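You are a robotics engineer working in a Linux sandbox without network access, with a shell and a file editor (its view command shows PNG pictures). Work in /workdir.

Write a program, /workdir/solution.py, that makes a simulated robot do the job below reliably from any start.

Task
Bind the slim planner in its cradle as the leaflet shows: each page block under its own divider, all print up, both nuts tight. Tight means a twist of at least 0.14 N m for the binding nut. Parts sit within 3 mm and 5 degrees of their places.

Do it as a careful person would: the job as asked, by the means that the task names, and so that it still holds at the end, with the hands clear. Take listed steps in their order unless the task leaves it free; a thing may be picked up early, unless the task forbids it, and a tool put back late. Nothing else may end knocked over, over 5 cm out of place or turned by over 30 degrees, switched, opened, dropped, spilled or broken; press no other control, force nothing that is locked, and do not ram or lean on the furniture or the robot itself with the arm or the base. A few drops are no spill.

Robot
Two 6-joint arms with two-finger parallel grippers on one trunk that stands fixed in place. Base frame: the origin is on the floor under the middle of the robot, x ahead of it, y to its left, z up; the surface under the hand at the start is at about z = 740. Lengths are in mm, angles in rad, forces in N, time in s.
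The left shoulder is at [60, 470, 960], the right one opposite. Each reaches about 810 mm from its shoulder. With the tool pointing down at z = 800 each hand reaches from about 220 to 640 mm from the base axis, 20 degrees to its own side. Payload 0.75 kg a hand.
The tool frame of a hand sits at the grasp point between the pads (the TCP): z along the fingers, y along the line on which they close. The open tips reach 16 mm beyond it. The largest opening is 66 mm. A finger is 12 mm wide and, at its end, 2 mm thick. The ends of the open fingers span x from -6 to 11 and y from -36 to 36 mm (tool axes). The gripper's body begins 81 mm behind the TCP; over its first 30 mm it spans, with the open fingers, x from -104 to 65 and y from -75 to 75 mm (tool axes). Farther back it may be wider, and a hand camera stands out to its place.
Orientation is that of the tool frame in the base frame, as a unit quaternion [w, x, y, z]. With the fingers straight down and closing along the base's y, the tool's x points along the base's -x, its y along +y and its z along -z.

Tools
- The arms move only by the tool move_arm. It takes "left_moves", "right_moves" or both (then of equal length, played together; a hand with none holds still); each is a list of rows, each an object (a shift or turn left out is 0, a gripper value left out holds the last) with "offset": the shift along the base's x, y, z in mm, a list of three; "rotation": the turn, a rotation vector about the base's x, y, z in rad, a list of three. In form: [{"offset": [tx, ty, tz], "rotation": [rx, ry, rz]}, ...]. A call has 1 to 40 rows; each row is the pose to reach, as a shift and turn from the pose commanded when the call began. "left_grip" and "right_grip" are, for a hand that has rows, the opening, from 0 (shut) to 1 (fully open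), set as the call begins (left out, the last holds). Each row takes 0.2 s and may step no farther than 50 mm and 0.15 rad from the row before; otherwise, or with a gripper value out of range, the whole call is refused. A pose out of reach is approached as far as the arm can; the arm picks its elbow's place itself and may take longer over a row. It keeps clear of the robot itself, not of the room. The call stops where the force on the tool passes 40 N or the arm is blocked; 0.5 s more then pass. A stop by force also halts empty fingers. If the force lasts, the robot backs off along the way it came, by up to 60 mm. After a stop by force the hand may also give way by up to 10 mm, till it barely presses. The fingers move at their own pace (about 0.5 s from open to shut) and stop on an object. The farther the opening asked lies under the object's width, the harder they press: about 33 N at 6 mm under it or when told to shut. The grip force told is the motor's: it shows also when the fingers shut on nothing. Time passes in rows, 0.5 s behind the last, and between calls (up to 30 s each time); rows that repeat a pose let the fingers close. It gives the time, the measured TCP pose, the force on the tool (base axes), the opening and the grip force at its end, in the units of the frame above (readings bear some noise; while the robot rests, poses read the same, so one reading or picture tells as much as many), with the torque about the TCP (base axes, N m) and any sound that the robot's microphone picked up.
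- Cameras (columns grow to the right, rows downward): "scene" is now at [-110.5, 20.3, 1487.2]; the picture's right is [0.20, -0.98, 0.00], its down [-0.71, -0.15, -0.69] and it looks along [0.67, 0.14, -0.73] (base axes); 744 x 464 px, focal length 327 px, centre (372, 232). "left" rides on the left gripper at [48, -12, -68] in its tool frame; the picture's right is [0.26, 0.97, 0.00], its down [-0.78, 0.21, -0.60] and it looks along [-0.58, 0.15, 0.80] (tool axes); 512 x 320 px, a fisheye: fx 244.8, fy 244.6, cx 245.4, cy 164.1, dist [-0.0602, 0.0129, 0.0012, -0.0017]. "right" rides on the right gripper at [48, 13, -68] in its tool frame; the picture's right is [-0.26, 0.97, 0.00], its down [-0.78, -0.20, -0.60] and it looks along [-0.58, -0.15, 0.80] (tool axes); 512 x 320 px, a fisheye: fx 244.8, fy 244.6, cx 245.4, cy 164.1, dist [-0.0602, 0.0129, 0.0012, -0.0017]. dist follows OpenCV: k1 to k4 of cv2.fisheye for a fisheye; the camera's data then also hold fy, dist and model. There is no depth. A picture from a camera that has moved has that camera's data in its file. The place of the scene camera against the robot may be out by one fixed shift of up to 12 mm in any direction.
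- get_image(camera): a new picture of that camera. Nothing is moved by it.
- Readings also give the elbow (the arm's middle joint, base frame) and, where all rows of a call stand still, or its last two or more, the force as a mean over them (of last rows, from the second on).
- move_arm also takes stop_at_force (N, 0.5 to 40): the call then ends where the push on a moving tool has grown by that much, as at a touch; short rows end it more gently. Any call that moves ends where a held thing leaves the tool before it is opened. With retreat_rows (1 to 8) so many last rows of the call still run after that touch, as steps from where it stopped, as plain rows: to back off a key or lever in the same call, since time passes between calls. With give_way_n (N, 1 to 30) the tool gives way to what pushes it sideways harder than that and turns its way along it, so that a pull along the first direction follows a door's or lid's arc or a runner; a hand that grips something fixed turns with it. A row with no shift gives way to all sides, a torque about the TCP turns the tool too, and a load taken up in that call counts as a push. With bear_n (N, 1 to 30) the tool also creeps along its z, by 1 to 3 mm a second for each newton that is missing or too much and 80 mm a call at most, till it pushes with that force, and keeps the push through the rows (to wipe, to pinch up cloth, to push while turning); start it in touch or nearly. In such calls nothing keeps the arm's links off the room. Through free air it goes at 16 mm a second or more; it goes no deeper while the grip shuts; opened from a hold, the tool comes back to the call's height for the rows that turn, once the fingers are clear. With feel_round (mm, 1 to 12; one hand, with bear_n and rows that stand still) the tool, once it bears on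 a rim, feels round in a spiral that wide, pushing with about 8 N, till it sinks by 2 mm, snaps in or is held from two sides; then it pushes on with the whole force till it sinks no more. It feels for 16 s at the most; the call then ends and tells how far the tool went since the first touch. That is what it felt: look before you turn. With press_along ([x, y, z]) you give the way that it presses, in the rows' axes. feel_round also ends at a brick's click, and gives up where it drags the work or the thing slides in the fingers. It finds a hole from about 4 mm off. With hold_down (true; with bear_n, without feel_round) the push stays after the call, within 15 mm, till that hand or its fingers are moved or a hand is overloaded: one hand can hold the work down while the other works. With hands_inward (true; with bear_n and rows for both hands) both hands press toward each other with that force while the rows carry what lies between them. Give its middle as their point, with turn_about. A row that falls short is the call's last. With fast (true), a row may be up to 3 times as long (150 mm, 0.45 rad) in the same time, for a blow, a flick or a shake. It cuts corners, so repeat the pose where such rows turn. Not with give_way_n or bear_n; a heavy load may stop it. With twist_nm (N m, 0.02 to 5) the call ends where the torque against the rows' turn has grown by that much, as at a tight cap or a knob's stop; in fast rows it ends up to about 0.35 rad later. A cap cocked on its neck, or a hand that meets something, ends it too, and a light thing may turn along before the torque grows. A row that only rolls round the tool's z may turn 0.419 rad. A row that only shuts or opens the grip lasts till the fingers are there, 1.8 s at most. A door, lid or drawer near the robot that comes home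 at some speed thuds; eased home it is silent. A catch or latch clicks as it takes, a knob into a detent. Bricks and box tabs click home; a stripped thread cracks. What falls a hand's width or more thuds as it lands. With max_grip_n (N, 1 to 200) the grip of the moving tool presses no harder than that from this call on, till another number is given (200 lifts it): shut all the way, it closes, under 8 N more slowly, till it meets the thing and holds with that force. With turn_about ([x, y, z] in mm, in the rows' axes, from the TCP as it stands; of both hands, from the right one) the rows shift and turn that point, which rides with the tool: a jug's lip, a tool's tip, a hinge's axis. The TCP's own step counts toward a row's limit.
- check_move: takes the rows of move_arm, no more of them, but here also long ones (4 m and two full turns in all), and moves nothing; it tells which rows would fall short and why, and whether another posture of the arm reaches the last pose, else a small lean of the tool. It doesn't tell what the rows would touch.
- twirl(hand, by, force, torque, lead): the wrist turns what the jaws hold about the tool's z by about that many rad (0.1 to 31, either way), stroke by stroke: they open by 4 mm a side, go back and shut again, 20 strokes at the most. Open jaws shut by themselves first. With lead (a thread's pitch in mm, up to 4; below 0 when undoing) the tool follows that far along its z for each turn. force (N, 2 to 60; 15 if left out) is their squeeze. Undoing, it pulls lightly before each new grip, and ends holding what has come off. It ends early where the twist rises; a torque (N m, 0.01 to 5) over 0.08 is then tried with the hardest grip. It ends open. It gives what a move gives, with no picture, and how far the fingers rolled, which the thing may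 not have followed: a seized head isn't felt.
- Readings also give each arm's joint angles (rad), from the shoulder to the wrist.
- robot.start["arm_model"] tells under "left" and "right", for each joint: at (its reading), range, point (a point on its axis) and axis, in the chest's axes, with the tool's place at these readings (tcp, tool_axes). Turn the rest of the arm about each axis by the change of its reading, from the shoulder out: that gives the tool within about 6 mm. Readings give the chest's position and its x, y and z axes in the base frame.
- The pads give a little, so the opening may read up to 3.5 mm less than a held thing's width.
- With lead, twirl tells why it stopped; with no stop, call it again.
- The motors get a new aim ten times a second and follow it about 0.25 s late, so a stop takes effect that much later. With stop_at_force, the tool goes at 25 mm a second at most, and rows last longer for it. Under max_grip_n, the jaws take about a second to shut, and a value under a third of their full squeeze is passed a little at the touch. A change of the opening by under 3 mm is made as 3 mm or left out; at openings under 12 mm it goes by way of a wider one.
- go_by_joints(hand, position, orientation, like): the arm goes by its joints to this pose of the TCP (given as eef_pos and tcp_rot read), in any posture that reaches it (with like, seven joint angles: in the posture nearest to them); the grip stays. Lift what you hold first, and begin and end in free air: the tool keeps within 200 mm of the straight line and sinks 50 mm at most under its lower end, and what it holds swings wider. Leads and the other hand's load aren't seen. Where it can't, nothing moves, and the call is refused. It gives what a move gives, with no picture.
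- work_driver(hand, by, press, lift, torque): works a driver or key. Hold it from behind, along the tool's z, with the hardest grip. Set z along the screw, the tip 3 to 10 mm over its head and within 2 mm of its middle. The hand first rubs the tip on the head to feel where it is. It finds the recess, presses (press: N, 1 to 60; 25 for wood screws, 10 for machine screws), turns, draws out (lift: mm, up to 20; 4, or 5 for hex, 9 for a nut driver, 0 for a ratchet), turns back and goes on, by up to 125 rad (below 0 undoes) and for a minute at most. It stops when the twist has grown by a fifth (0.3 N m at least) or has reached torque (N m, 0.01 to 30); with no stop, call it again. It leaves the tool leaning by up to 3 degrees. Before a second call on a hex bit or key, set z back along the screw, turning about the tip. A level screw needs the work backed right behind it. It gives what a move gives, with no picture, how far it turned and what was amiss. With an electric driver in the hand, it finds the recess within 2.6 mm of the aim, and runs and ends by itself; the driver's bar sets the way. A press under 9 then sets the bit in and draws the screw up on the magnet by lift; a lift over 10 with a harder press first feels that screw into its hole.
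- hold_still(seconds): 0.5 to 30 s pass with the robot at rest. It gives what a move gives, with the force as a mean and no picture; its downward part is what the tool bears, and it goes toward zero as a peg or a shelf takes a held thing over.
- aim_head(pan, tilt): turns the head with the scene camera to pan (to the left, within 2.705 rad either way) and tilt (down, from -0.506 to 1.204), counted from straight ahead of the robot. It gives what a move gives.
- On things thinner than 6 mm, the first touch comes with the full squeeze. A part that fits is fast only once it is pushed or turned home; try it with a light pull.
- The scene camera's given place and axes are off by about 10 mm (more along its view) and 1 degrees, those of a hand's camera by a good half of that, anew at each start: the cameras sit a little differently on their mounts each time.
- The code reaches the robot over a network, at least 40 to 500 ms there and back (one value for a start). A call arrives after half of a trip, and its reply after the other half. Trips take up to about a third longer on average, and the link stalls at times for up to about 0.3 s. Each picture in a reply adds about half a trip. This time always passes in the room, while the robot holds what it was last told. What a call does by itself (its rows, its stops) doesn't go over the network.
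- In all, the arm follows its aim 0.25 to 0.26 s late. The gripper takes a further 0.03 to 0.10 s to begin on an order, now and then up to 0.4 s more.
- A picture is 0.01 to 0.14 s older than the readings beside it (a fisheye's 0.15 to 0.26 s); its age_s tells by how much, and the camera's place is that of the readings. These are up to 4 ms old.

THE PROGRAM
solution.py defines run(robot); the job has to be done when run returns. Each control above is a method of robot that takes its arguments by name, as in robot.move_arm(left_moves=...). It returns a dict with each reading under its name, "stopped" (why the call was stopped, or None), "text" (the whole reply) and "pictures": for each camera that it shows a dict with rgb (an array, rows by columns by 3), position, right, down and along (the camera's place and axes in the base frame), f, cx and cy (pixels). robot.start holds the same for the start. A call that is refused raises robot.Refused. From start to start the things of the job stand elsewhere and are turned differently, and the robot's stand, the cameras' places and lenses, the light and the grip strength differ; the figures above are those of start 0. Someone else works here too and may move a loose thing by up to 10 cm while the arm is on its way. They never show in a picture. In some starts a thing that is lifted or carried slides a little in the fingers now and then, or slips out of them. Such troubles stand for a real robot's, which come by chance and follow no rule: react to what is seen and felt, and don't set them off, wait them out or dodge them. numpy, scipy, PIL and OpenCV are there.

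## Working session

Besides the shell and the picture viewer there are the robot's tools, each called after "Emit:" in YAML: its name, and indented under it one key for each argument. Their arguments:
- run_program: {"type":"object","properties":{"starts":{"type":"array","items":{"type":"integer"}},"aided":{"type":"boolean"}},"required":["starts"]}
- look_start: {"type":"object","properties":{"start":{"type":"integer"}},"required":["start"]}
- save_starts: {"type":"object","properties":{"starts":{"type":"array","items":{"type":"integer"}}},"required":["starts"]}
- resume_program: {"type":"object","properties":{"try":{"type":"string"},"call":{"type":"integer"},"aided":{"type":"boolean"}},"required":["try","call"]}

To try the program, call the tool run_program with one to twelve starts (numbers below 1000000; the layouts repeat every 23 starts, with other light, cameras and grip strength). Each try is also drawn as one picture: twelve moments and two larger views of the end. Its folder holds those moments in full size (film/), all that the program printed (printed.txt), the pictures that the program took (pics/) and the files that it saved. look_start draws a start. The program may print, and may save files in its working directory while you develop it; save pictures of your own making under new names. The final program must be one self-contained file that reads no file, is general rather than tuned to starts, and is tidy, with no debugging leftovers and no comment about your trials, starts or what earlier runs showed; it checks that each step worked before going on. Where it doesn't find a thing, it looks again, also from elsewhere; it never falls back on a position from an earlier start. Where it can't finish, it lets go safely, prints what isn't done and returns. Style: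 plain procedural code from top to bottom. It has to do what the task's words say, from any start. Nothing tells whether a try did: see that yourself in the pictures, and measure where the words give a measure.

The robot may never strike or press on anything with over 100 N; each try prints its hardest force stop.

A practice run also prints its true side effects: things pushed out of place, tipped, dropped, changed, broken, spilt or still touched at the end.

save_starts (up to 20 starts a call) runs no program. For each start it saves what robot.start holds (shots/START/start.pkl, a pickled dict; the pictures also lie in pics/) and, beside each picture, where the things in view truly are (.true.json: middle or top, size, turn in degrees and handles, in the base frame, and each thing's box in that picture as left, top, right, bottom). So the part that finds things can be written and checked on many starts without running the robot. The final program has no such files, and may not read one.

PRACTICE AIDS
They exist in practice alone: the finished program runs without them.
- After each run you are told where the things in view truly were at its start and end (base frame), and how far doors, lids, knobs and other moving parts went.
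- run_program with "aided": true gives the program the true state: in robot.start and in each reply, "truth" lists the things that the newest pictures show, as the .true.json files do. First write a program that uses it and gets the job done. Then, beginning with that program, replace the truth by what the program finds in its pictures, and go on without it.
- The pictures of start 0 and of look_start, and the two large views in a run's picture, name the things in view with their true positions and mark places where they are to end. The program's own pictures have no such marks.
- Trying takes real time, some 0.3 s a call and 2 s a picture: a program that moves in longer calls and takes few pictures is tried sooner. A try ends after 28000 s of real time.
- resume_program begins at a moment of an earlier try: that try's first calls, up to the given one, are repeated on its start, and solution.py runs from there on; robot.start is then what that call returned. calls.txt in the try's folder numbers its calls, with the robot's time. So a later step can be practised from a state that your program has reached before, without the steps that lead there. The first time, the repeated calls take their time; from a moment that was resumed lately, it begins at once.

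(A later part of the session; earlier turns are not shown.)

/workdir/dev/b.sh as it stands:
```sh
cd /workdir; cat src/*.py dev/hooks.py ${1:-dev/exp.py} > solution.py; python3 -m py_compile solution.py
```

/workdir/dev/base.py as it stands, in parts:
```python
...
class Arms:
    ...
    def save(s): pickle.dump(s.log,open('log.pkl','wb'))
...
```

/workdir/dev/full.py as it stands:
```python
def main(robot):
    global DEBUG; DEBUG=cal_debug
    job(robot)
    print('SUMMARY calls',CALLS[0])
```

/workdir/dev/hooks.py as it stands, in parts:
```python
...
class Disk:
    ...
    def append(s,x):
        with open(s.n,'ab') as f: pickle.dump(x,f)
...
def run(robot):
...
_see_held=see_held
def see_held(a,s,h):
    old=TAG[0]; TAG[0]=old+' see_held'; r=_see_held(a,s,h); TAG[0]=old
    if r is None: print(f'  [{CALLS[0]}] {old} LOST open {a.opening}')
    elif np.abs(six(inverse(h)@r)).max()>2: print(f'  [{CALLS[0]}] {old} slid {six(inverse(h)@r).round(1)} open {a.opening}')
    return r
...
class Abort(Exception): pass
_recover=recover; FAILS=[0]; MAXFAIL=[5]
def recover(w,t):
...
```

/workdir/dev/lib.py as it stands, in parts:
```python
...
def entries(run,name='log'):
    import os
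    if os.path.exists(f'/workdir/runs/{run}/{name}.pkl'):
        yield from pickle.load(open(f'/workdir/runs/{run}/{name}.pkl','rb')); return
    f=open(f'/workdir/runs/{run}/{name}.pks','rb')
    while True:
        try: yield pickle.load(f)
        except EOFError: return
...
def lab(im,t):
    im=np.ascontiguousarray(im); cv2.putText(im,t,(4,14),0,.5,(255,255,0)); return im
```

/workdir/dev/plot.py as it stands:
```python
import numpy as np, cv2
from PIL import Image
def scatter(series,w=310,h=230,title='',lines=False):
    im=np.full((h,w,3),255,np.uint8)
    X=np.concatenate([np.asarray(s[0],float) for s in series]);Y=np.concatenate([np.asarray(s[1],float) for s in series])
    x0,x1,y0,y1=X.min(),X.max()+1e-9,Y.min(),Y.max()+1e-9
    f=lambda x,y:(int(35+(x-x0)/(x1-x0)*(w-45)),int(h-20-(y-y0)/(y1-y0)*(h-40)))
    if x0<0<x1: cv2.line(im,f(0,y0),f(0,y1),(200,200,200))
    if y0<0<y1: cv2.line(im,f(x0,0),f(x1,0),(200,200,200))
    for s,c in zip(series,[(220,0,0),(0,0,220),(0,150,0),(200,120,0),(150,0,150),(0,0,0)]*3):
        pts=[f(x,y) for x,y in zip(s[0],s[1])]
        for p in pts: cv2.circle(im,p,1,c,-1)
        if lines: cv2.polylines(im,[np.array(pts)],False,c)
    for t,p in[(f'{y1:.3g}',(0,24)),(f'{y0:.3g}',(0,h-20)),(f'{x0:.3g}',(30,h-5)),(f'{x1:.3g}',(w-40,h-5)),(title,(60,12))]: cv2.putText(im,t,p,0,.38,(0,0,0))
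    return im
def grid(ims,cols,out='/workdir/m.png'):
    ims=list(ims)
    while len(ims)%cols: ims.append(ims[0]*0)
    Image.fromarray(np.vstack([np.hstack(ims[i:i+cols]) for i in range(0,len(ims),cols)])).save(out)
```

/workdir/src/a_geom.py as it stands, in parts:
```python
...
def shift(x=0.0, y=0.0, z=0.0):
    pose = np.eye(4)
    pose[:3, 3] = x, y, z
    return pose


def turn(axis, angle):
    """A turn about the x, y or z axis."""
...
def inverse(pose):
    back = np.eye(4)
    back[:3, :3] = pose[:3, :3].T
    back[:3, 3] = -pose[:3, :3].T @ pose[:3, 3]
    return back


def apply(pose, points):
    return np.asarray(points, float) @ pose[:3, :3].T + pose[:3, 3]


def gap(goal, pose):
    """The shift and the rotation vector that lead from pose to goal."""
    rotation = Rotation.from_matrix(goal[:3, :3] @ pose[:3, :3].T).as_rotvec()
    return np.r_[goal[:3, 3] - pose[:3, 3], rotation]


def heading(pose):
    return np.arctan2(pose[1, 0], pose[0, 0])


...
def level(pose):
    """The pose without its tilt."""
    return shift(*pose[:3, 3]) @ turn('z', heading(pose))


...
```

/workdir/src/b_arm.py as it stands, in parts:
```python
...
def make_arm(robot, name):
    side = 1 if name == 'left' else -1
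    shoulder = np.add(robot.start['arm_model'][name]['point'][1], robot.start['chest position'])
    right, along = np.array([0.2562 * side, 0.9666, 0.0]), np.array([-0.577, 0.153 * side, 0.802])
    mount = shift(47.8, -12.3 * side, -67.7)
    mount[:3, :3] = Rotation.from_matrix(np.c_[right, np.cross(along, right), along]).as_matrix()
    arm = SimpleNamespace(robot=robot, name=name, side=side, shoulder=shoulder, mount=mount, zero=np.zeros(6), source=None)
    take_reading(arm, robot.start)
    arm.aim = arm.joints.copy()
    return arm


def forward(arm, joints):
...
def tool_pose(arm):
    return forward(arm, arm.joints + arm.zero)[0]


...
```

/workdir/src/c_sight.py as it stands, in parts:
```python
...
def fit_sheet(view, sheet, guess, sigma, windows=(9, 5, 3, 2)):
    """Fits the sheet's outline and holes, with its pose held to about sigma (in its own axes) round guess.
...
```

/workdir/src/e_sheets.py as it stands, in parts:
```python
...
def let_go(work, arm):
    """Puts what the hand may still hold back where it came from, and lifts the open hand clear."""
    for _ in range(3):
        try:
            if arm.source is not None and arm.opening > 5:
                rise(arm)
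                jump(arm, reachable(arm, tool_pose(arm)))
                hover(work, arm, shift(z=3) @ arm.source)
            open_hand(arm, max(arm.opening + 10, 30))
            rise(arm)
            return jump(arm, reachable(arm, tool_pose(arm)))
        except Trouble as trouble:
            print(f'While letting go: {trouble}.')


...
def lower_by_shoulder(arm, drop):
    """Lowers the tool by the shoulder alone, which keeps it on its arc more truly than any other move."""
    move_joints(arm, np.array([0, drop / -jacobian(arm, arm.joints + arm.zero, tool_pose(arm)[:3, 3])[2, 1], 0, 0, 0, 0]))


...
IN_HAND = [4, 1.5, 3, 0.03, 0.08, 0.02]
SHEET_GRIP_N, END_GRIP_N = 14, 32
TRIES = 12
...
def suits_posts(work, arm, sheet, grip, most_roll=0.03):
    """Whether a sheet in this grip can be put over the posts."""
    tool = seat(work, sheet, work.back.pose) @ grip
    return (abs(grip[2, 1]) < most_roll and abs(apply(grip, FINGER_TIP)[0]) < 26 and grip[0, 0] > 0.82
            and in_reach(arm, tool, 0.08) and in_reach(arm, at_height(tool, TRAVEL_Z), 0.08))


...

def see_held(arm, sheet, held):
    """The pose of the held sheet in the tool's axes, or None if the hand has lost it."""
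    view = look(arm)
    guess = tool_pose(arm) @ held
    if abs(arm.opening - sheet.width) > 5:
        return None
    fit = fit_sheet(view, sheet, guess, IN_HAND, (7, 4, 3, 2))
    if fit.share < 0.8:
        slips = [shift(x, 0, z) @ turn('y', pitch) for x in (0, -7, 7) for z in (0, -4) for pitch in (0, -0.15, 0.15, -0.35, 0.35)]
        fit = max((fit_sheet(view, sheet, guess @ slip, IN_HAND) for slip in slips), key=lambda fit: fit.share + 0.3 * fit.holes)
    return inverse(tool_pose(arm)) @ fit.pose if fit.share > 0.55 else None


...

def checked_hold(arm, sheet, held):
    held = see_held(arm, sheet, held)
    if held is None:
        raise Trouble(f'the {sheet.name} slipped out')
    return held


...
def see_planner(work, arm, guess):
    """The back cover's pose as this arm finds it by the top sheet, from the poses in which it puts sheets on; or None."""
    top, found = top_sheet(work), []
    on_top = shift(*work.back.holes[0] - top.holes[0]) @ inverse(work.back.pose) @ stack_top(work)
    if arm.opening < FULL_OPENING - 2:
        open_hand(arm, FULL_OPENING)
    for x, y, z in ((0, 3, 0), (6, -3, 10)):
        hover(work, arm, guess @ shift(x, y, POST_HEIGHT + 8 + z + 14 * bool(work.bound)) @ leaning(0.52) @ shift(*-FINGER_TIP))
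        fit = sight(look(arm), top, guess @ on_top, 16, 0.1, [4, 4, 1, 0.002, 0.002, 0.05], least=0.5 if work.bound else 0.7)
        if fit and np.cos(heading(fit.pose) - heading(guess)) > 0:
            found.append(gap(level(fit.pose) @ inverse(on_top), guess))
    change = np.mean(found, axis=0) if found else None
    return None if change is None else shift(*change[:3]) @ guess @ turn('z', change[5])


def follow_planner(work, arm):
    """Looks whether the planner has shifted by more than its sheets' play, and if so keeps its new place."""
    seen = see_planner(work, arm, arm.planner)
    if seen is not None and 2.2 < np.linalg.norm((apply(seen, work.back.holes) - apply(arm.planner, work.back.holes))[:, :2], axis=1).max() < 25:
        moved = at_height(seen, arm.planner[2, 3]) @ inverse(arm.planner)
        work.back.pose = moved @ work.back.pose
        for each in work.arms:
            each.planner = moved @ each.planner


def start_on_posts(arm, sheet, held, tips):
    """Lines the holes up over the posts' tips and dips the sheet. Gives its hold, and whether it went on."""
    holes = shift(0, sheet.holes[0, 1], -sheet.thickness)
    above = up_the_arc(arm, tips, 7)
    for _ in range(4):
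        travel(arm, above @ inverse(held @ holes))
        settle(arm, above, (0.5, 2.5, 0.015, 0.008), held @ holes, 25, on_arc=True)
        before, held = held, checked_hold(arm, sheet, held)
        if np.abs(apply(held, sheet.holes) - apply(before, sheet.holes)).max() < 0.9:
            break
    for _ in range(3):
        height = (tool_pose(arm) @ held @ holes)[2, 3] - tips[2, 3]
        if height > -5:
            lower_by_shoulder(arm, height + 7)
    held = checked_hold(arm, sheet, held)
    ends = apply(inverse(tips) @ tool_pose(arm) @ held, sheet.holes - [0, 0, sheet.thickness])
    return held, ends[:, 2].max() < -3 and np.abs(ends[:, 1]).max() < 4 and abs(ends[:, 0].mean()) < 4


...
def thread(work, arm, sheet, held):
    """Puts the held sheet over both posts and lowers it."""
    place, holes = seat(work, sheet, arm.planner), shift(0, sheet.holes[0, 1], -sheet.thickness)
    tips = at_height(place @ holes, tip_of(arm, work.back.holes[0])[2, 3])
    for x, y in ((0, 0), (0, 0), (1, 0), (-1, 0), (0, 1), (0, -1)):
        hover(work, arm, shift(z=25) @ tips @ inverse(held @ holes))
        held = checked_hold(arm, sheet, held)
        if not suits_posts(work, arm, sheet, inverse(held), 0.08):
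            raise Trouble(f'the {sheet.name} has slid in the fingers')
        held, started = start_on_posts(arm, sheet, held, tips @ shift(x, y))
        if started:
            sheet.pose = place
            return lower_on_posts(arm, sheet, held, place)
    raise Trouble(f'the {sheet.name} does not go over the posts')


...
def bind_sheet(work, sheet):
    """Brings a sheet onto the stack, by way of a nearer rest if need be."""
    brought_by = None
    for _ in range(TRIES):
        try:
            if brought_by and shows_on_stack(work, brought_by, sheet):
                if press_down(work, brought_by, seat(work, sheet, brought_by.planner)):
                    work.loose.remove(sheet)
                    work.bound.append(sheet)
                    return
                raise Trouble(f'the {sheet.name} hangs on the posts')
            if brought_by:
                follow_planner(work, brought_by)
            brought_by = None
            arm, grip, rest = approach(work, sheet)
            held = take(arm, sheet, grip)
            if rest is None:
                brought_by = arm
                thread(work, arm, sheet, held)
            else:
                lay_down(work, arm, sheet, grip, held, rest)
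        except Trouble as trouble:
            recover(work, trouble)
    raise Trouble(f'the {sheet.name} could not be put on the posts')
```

```bash
cd /workdir && python3 - <<'E'
p='src/e_sheets.py'; s=open(p).read()
def rep(a,b):
    global s
    assert s.count(a)==1,(s.count(a),a); s=s.replace(a,b)
rep('''def see_held(arm, sheet, held):
    """The pose of the held sheet in the tool's axes, or None if the hand has lost it."""
''','''def see_held(arm, sheet, held, margin=0.0):
    """The pose of the held sheet in the tool's axes, or None if the hand has lost it.

    The known pose is kept unless another agrees better with the view, by this margin."""
''')
rep('''    return inverse(tool_pose(arm)) @ fit.pose if fit.share > 0.55 else None
''','''    if margin and fit_sheet(view, sheet, guess, np.multiply(IN_HAND, 0.002), (2,)).share > max(fit.share - margin, 0.55):
        return held
    return inverse(tool_pose(arm)) @ fit.pose if fit.share > 0.55 else None
''')
rep('''def checked_hold(arm, sheet, held):
    held = see_held(arm, sheet, held)
''','''def checked_hold(arm, sheet, held, margin=0.0):
    held = see_held(arm, sheet, held, margin)
''')
rep('''        before, held = held, checked_hold(arm, sheet, held)
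''','''        before, held = held, checked_hold(arm, sheet, held, 0.15)
''')
rep('''    for _ in range(3):
        height = (tool_pose(arm) @ held @ holes)[2, 3] - tips[2, 3]
        if height > -5:
            lower_by_shoulder(arm, height + 7)
    held = checked_hold(arm, sheet, held)
''','''    for press in range(2):
        height = (tool_pose(arm) @ held @ holes)[2, 3] - tips[2, 3]
        if height > -5 and (press == 0 or arm.reply[arm.name + '_wrist_force'][2] < BLOCKED_N):
            lower_by_shoulder(arm, height + 7)
    held = checked_hold(arm, sheet, held, 0.15)
''')
rep("SHEET_GRIP_N, END_GRIP_N = 14, 32","SHEET_GRIP_N, END_GRIP_N, BLOCKED_N = 14, 32, 5.5")
rep("if not suits_posts(work, arm, sheet, inverse(held), 0.08):","if not suits_posts(work, arm, sheet, inverse(held), 0.06):")
rep('''            if brought_by:
                follow_planner(work, brought_by)
            brought_by = None
''','''            if brought_by and attempt > 2:
                follow_planner(work, brought_by)
            brought_by = None
''')
rep('''    brought_by = None
    for _ in range(TRIES):
''','''    brought_by = None
    for attempt in range(TRIES):
''')
rep('''        if fit and np.cos(heading(fit.pose) - heading(guess)) > 0:
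            found.append(gap(level(fit.pose) @ inverse(on_top), guess))
    change = np.mean(found, axis=0) if found else None
    return None if change is None else shift(*change[:3]) @ guess @ turn('z', change[5])
''','''        if fit and np.cos(heading(fit.pose) - heading(guess)) > 0:
            found.append(gap(level(fit.pose) @ inverse(on_top), guess))
    if not found or (work.bound and (len(found) < 2 or np.abs(found[0] - found[1])[:2].max() > 3)):
        return None
    change = np.mean(found, axis=0)
    return shift(*change[:3]) @ guess @ turn('z', change[5])
''')
rep('''    if seen is not None and 2.2 < np.linalg.norm((apply(seen, work.back.holes) - apply(arm.planner, work.back.holes))[:, :2], axis=1).max() < 25:
        moved''','''    if seen is None or abs(seen[2, 3] - arm.planner[2, 3]) > 4.5:
        return
    if 2.2 < np.linalg.norm((apply(seen, work.back.holes) - apply(arm.planner, work.back.holes))[:, :2], axis=1).max() < 25:
        moved''')
open(p,'w').write(s)
p='src/b_arm.py'; s=open(p).read()
rep('''            arm.aim = arm.joints.copy()
            raise Trouble''','''            arm.aim = arm.joints.copy()
            if 'left the tool' in str(reply['stopped']):
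                arm.source = None
            raise Trouble''')
open(p,'w').write(s)
p='dev/hooks.py'; s=open(p).read()
rep("def see_held(a,s,h):","def see_held(a,s,h,m=0.):"); rep("r=_see_held(a,s,h);","r=_see_held(a,s,h,m);")
open(p,'w').write(s)
E
grep -h see_planner runs/039_start*/trace.txt | grep -v "^  \[1[0-4][0-9]\] " | sed 's/.*\[\([0-9]*\)\] see_planner/\1/' | tr '\n' ';' | cut -c1-2500; sed -n '/STATE 1067/,$p' runs/039_start10/trace.txt | cut -c1-900 | head -30
```

```text
1076 [-0.21 -0.96 -3.06  0.    0.   -0.14];1208 [ 2.33 -1.83 -2.42  0.    0.   -0.77];1254 [-0.47  0.04 -2.5   0.    0.    0.06];1403 [ 6.64 -9.04 -2.33  0.    0.    0.67];555 [-0.56  1.12 -1.48  0.    0.   -0.15];828 [-0.07 -0.78 -3.04  0.    0.   -0.2 ];952 [ 1.83 -1.22 -2.77  0.    0.    0.03];1129 [ 0.68 -1.16 -2.72  0.    0.    0.11];761 [ 0.79  0.59 -2.84  0.    0.   -0.29];902 [ 1.63  0.48 -1.22  0.    0.   -0.16];1077 [ 1.69  0.1  -1.22  0.    0.    0.47];284 [ 4.06 -0.9   6.26  0.    0.    0.55];349 None;250 None;1037 [ 1.19  1.24 -3.22  0.    0.   -0.1 ];1212 [ 1.1   0.38 -2.8   0.    0.   -0.11];1374 [ 2.04 -0.71 -2.88  0.    0.   -0.14];886 [-0.12 -0.16 -2.36  0.    0.   -0.24];1040 [ 1.94 -0.42 -1.34  0.    0.    0.07];1206 [ 6.68 -5.29 -1.1   0.    0.    0.3 ];805 [-0.15 -0.39 -2.88  0.    0.   -0.05];952 [ 6.62 -5.1  -2.95  0.    0.   -0.22];1113 [-0.15 -0.4  -2.36  0.    0.   -0.01];759 [ 0.11 -0.99 -3.57  0.    0.   -0.24];898 [ 0.68 -0.52 -3.21  0.    0.   -0.49];1233 [ 1.34 -0.36 -3.17  0.    0.   -0.51];752 [-0.34 -0.91 -3.17  0.    0.   -0.11];890 [ 0.69 -0.28 -2.77  0.    0.   -0.48];1038 [ 1.44 -1.18 -2.73  0.    0.   -0.31];504 [ 0.94  0.92 -1.06  0.    0.    0.09];794 [-0.14 -0.71 -3.38  0.    0.    0.32];931 [-0.33  0.07 -2.91  0.    0.    0.09];1096 [ 0.    0.05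 -2.91  0.    0.   -0.31];
STATE 1067 (2182s) screw 50.0
  [1076] see_planner [-0.21 -0.96 -3.06  0.    0.   -0.14]
   on post [-1.  -0.8  0.9] 0.88 0.73
   stroke 0 0.0 0.04;   stroke 1 0.0 -0.04;   on post [0.9 0.2 0.4] 0.95 0.3
   stroke 2 0.0 -0.03;   stroke 3 0.0 -0.06;   on post [ 1.6 -0.4 -0.1] 0.97 0.28
   stroke 4 0.0 -0.01;   stroke 5 0.0 0.01;   on post [ 1.4 -0.6 -0.2] 0.93 0.26
   stroke 6 0.0 -0.03;   stroke 7 0.0 -0.05;   on post [ 1.5 -0.6 -0.5] 0.97 0.31
   stroke 8 0.0 -0.02;   stroke 9 0.0 -0.03;   on post [ 1.5 -0.7 -1.1] 0.95 0.42
   stroke 10 0.0 -0.0;   stroke 11 0.0 -0.05;   on post [ 0.7 -0.9 -1.2] 0.9 0.33
   stroke 12 0.0 -0.03;   stroke 13 0.0 -0.05;   on post [ 1.6 -1.1 -2.1] 0.9 0.3
   stroke 14 0.0 -0.06;   stroke 15 0.0 -0.04;   on post [ 1.4 -1.  -2.5] 0.9 0.28
   stroke 16 0.0 -0.09;   stroke 17 0.0 -0.07;   on post [ 1.4 -1.3 -2.8] 0.92 0.29
   stroke 18 0.0 -0.03;   stroke 19 0.0 -0.06;   on post [ 1.6 -1.4 -3. ] 0.92 0.25
   stroke 20 0.0 -0.13;   stroke 21 0.0 -0.03;   on post [ 1.6 -1.6 -3.5] 0.83 0.18
   stroke 22 0.0 -0.07;   stroke 23 0.0 0.21;   on post [ 1.1 -1.1 -3.8] 0.82 0.17
[1186] Trying again: the left arm did not get through: stopped in row 1 (left hand): the held thing left the tool; the commanded pose is now the measured one.
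STATE 1191 (3209s) nut 50.0
   on post [ 2.4 -2.5 -1.4] 1.0 0.71
STATE 1198 (3221s) screw 50.0
  [1208] see_planner [ 2.33 -1.83 -2.42  0.    0.   -0.77]
   on post [-0.3 -0.3 -3.7] 0.9 0.5
   stroke 0 -0.02 0.22;   stroke 1 -0.02 0.28;   on post [-0.4 -0.1 -4.1] 0.85 0.18
STATE 1245 (3510s) screw -50.0
  [1254] see_planner [-0.47  0.04 -2.5   0.    0.    0.06]
   on post [-0.9 -1.   1. ] 0.97 0.75
   stroke 0 -0.02 0.13;   stroke 1 -0.02 0.01;   on post [-0.1 -0.9  0.3] 0.92 0.77
   stroke 2 -0.02 0.07;   stroke 3 -0.02 0.13;   on post [-0.3 -0.8 -0.4] 0.95 0.77
   stroke 4 -0.02 -0.0;   stroke 5 -0.02 -0.01;   on post [ 0.2 -0.4 -0.8] 0.95 0.73
   stroke 6 -0.02 0.1;   stroke 7 -0.02 0.01;   on post [ 1.6 -1.3 -1.7] 0.87 0.73
   stroke 8 -0.02 0.01;   stroke 9 -0.02 0.1;   on post [ 0.8 -0.9 -2.2] 0.93 0.72
```

```bash
cd /workdir && sed -i 's/    if seen is None or abs(seen\[2, 3\] - arm.planner\[2, 3\]) > 4.5:/    if seen is None or not -6 < seen[2, 3] - arm.planner[2, 3] < 3:/' src/e_sheets.py && cat > dev/t52.py <<'E'
exec(open('/workdir/dev/lib.py').read())
ims=[]
for run,a,b in(('039_start16',330,363),('039_start17',236,284)):
    L=[e for e in entries(run) if a<=e['call']<=b]
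    print([(e['call'],e['kind'],e['tag']) for e in L])
    for e in L:
        if e['kind']=='scene': im=cv2.resize(e['pic']['rgb'][150:260,290:466],(512,320),interpolation=cv2.INTER_CUBIC)
        else: im=e['pic']['rgb'][::-1,::-1]
        ims.append(lab(cv2.resize(im,(384,240),interpolation=cv2.INTER_AREA),f"{run[-2:]} {e['call']} {e['tag']}"))
ims=ims[:16]; ims+=[ims[0]*0]*(-len(ims)%4)
Image.fromarray(np.vstack([np.hstack(ims[i:i+4]) for i in range(0,len(ims),4)])).save('m.png')
E
python3 dev/t52.py; ls runs/039_start16 runs/039_start16/film; grep -i -E "yellow block|pink div|page|divider" runs/039_start17/*.txt | grep -v trace | head -8 | cut -c1-250
```

```text
[(343, 'view', 'shows_on_stack'), (346, 'view', 'see_planner'), (349, 'view', 'see_planner'), (354, 'view', 'approach'), (358, 'scene', 'relocate'), (363, 'view', 'relocate')]
[(244, 'view', 'shows_on_stack'), (247, 'view', 'see_planner'), (250, 'view', 'see_planner'), (255, 'view', 'approach'), (259, 'scene', 'relocate'), (264, 'view', 'relocate'), (271, 'view', 'relocate'), (278, 'view', 'relocate'), (284, 'view', 'relocate')]
runs/039_start16:
aims.pks
calls.txt
film
film.png
log.pks
moves.pks
pics
printed.txt
solution.py
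state_130.pkl
state_175.pkl
state_221.pkl
trace.txt

runs/039_start16/film:
00_0s.png
01_23s.png
02_47s.png
03_73s.png
04_98s.png
05_126s.png
06_184s.png
07_229s.png
08_286s.png
09_352s.png
10_436s.png
11_492s.png
runs/039_start17/printed.txt:[373] ABORT no grip reaches the pink divider
```

View /workdir/m.png

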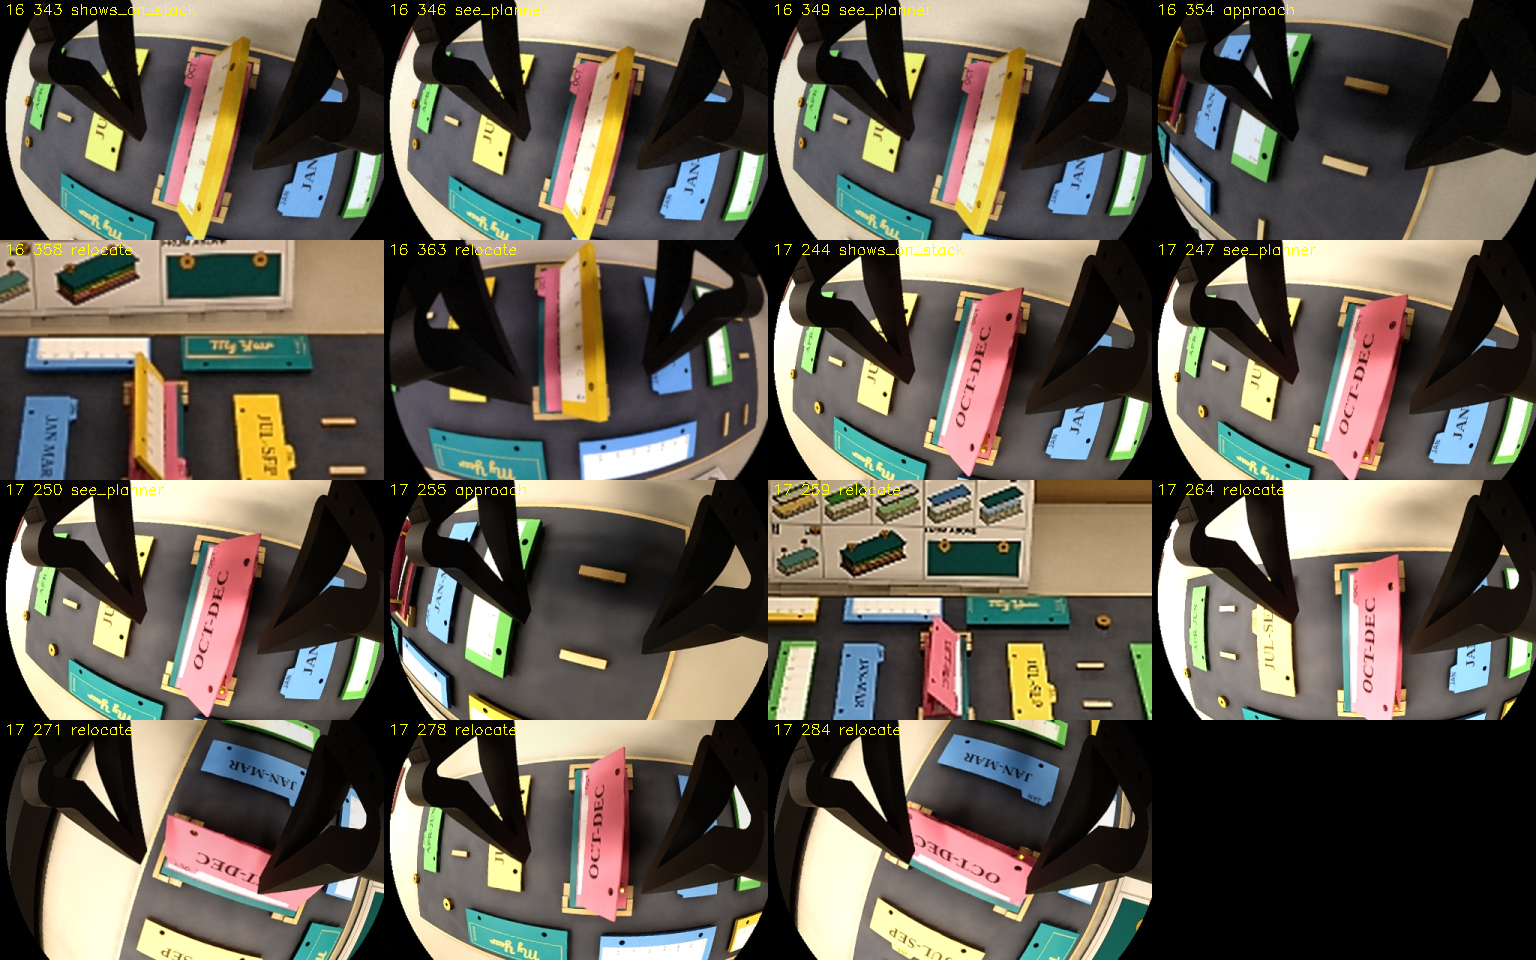

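```bash
cd /workdir && cat dev/fake.py | head -50; sed -i 's/MAXFAIL=\[5\]/MAXFAIL=[9]/' dev/hooks.py; sh dev/b.sh dev/full.py; timeout 500 python3 dev/fake.py 2>&1 | tail -8 | cut -c1-200
```

```text
exec(open('/workdir/dev/lib.py').read())
class Refused(Exception): pass
class Fake:
    Refused=Refused
    def __init__(s,w): s.w=w; s.n=0; s.grip={a.name:a.opening for a in w.arms}
w=state('036_start5',787)
N=[0]
def send(arm,aims,**k):
    N[0]+=1
    for a in aims: assert a is not None and np.isfinite(a).all()
    arm.aim=aims[-1]; mid=friction_lead(arm,arm.aim,0); half=friction_lead(arm,arm.aim,1)-mid
    arm.joints=np.clip(arm.joints,arm.aim-mid-half,arm.aim-mid+half)
    g=k.get(arm.name+'_grip')
    if g is not None: arm.opening=max(g*66,HELD[0])
    arm.reply[arm.name+'_wrist_torque']=[0,0,0.3*(N[0]>120)]
HELD=[19]
V=load_views('036_start5',700,790)
def look(arm):
    return V[-1]
def order(*a,**k): pass
DEBUG=True
try: screw_down(w,w.back.holes[1])
except Trouble as t: print('T',t)
print(N)
w=state('036_start5',130); arm=w.arms[0]; sh=w.loose[0]; arm,grip,rest=plan_move(w,sh); print(arm.name,rest is None)
grip=edge_grips(sh,14)[0]; held=inverse(grip); place=seat(w,sh,arm.planner); arm.joints=joints_for(arm,shift(z=36)@place@grip); arm.aim=arm.joints
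def see_held(a,s,h): print((tool_pose(a)@h-place)[:3,3]); return h
lower_on_posts(arm,sh,held,place); print((tool_pose(arm)@held-place)[:3,3])
print(shows_on_stack(w,arm,sh)); print(press_down(w,arm,place)); print(press_down(w,w.arms[1],place))
w=state('036_start4',486); print(plan_move(w,w.loose[0])[1:])
True
(array([[-0.87,  0.  , -0.5 , 59.95],
       [ 0.08,  0.99, -0.14,  2.21],
       [ 0.49, -0.16, -0.86,  5.12],
       [ 0.  ,  0.  ,  0.  ,  1.  ]]), array([[ -1.  ,  -0.01,   0.  , 485.14],
       [  0.01,  -1.  ,   0.  , 208.4 ],
       [  0.  ,   0.  ,   1.  , 763.17],
       [  0.  ,   0.  ,   0.  ,   1.  ]]))
```

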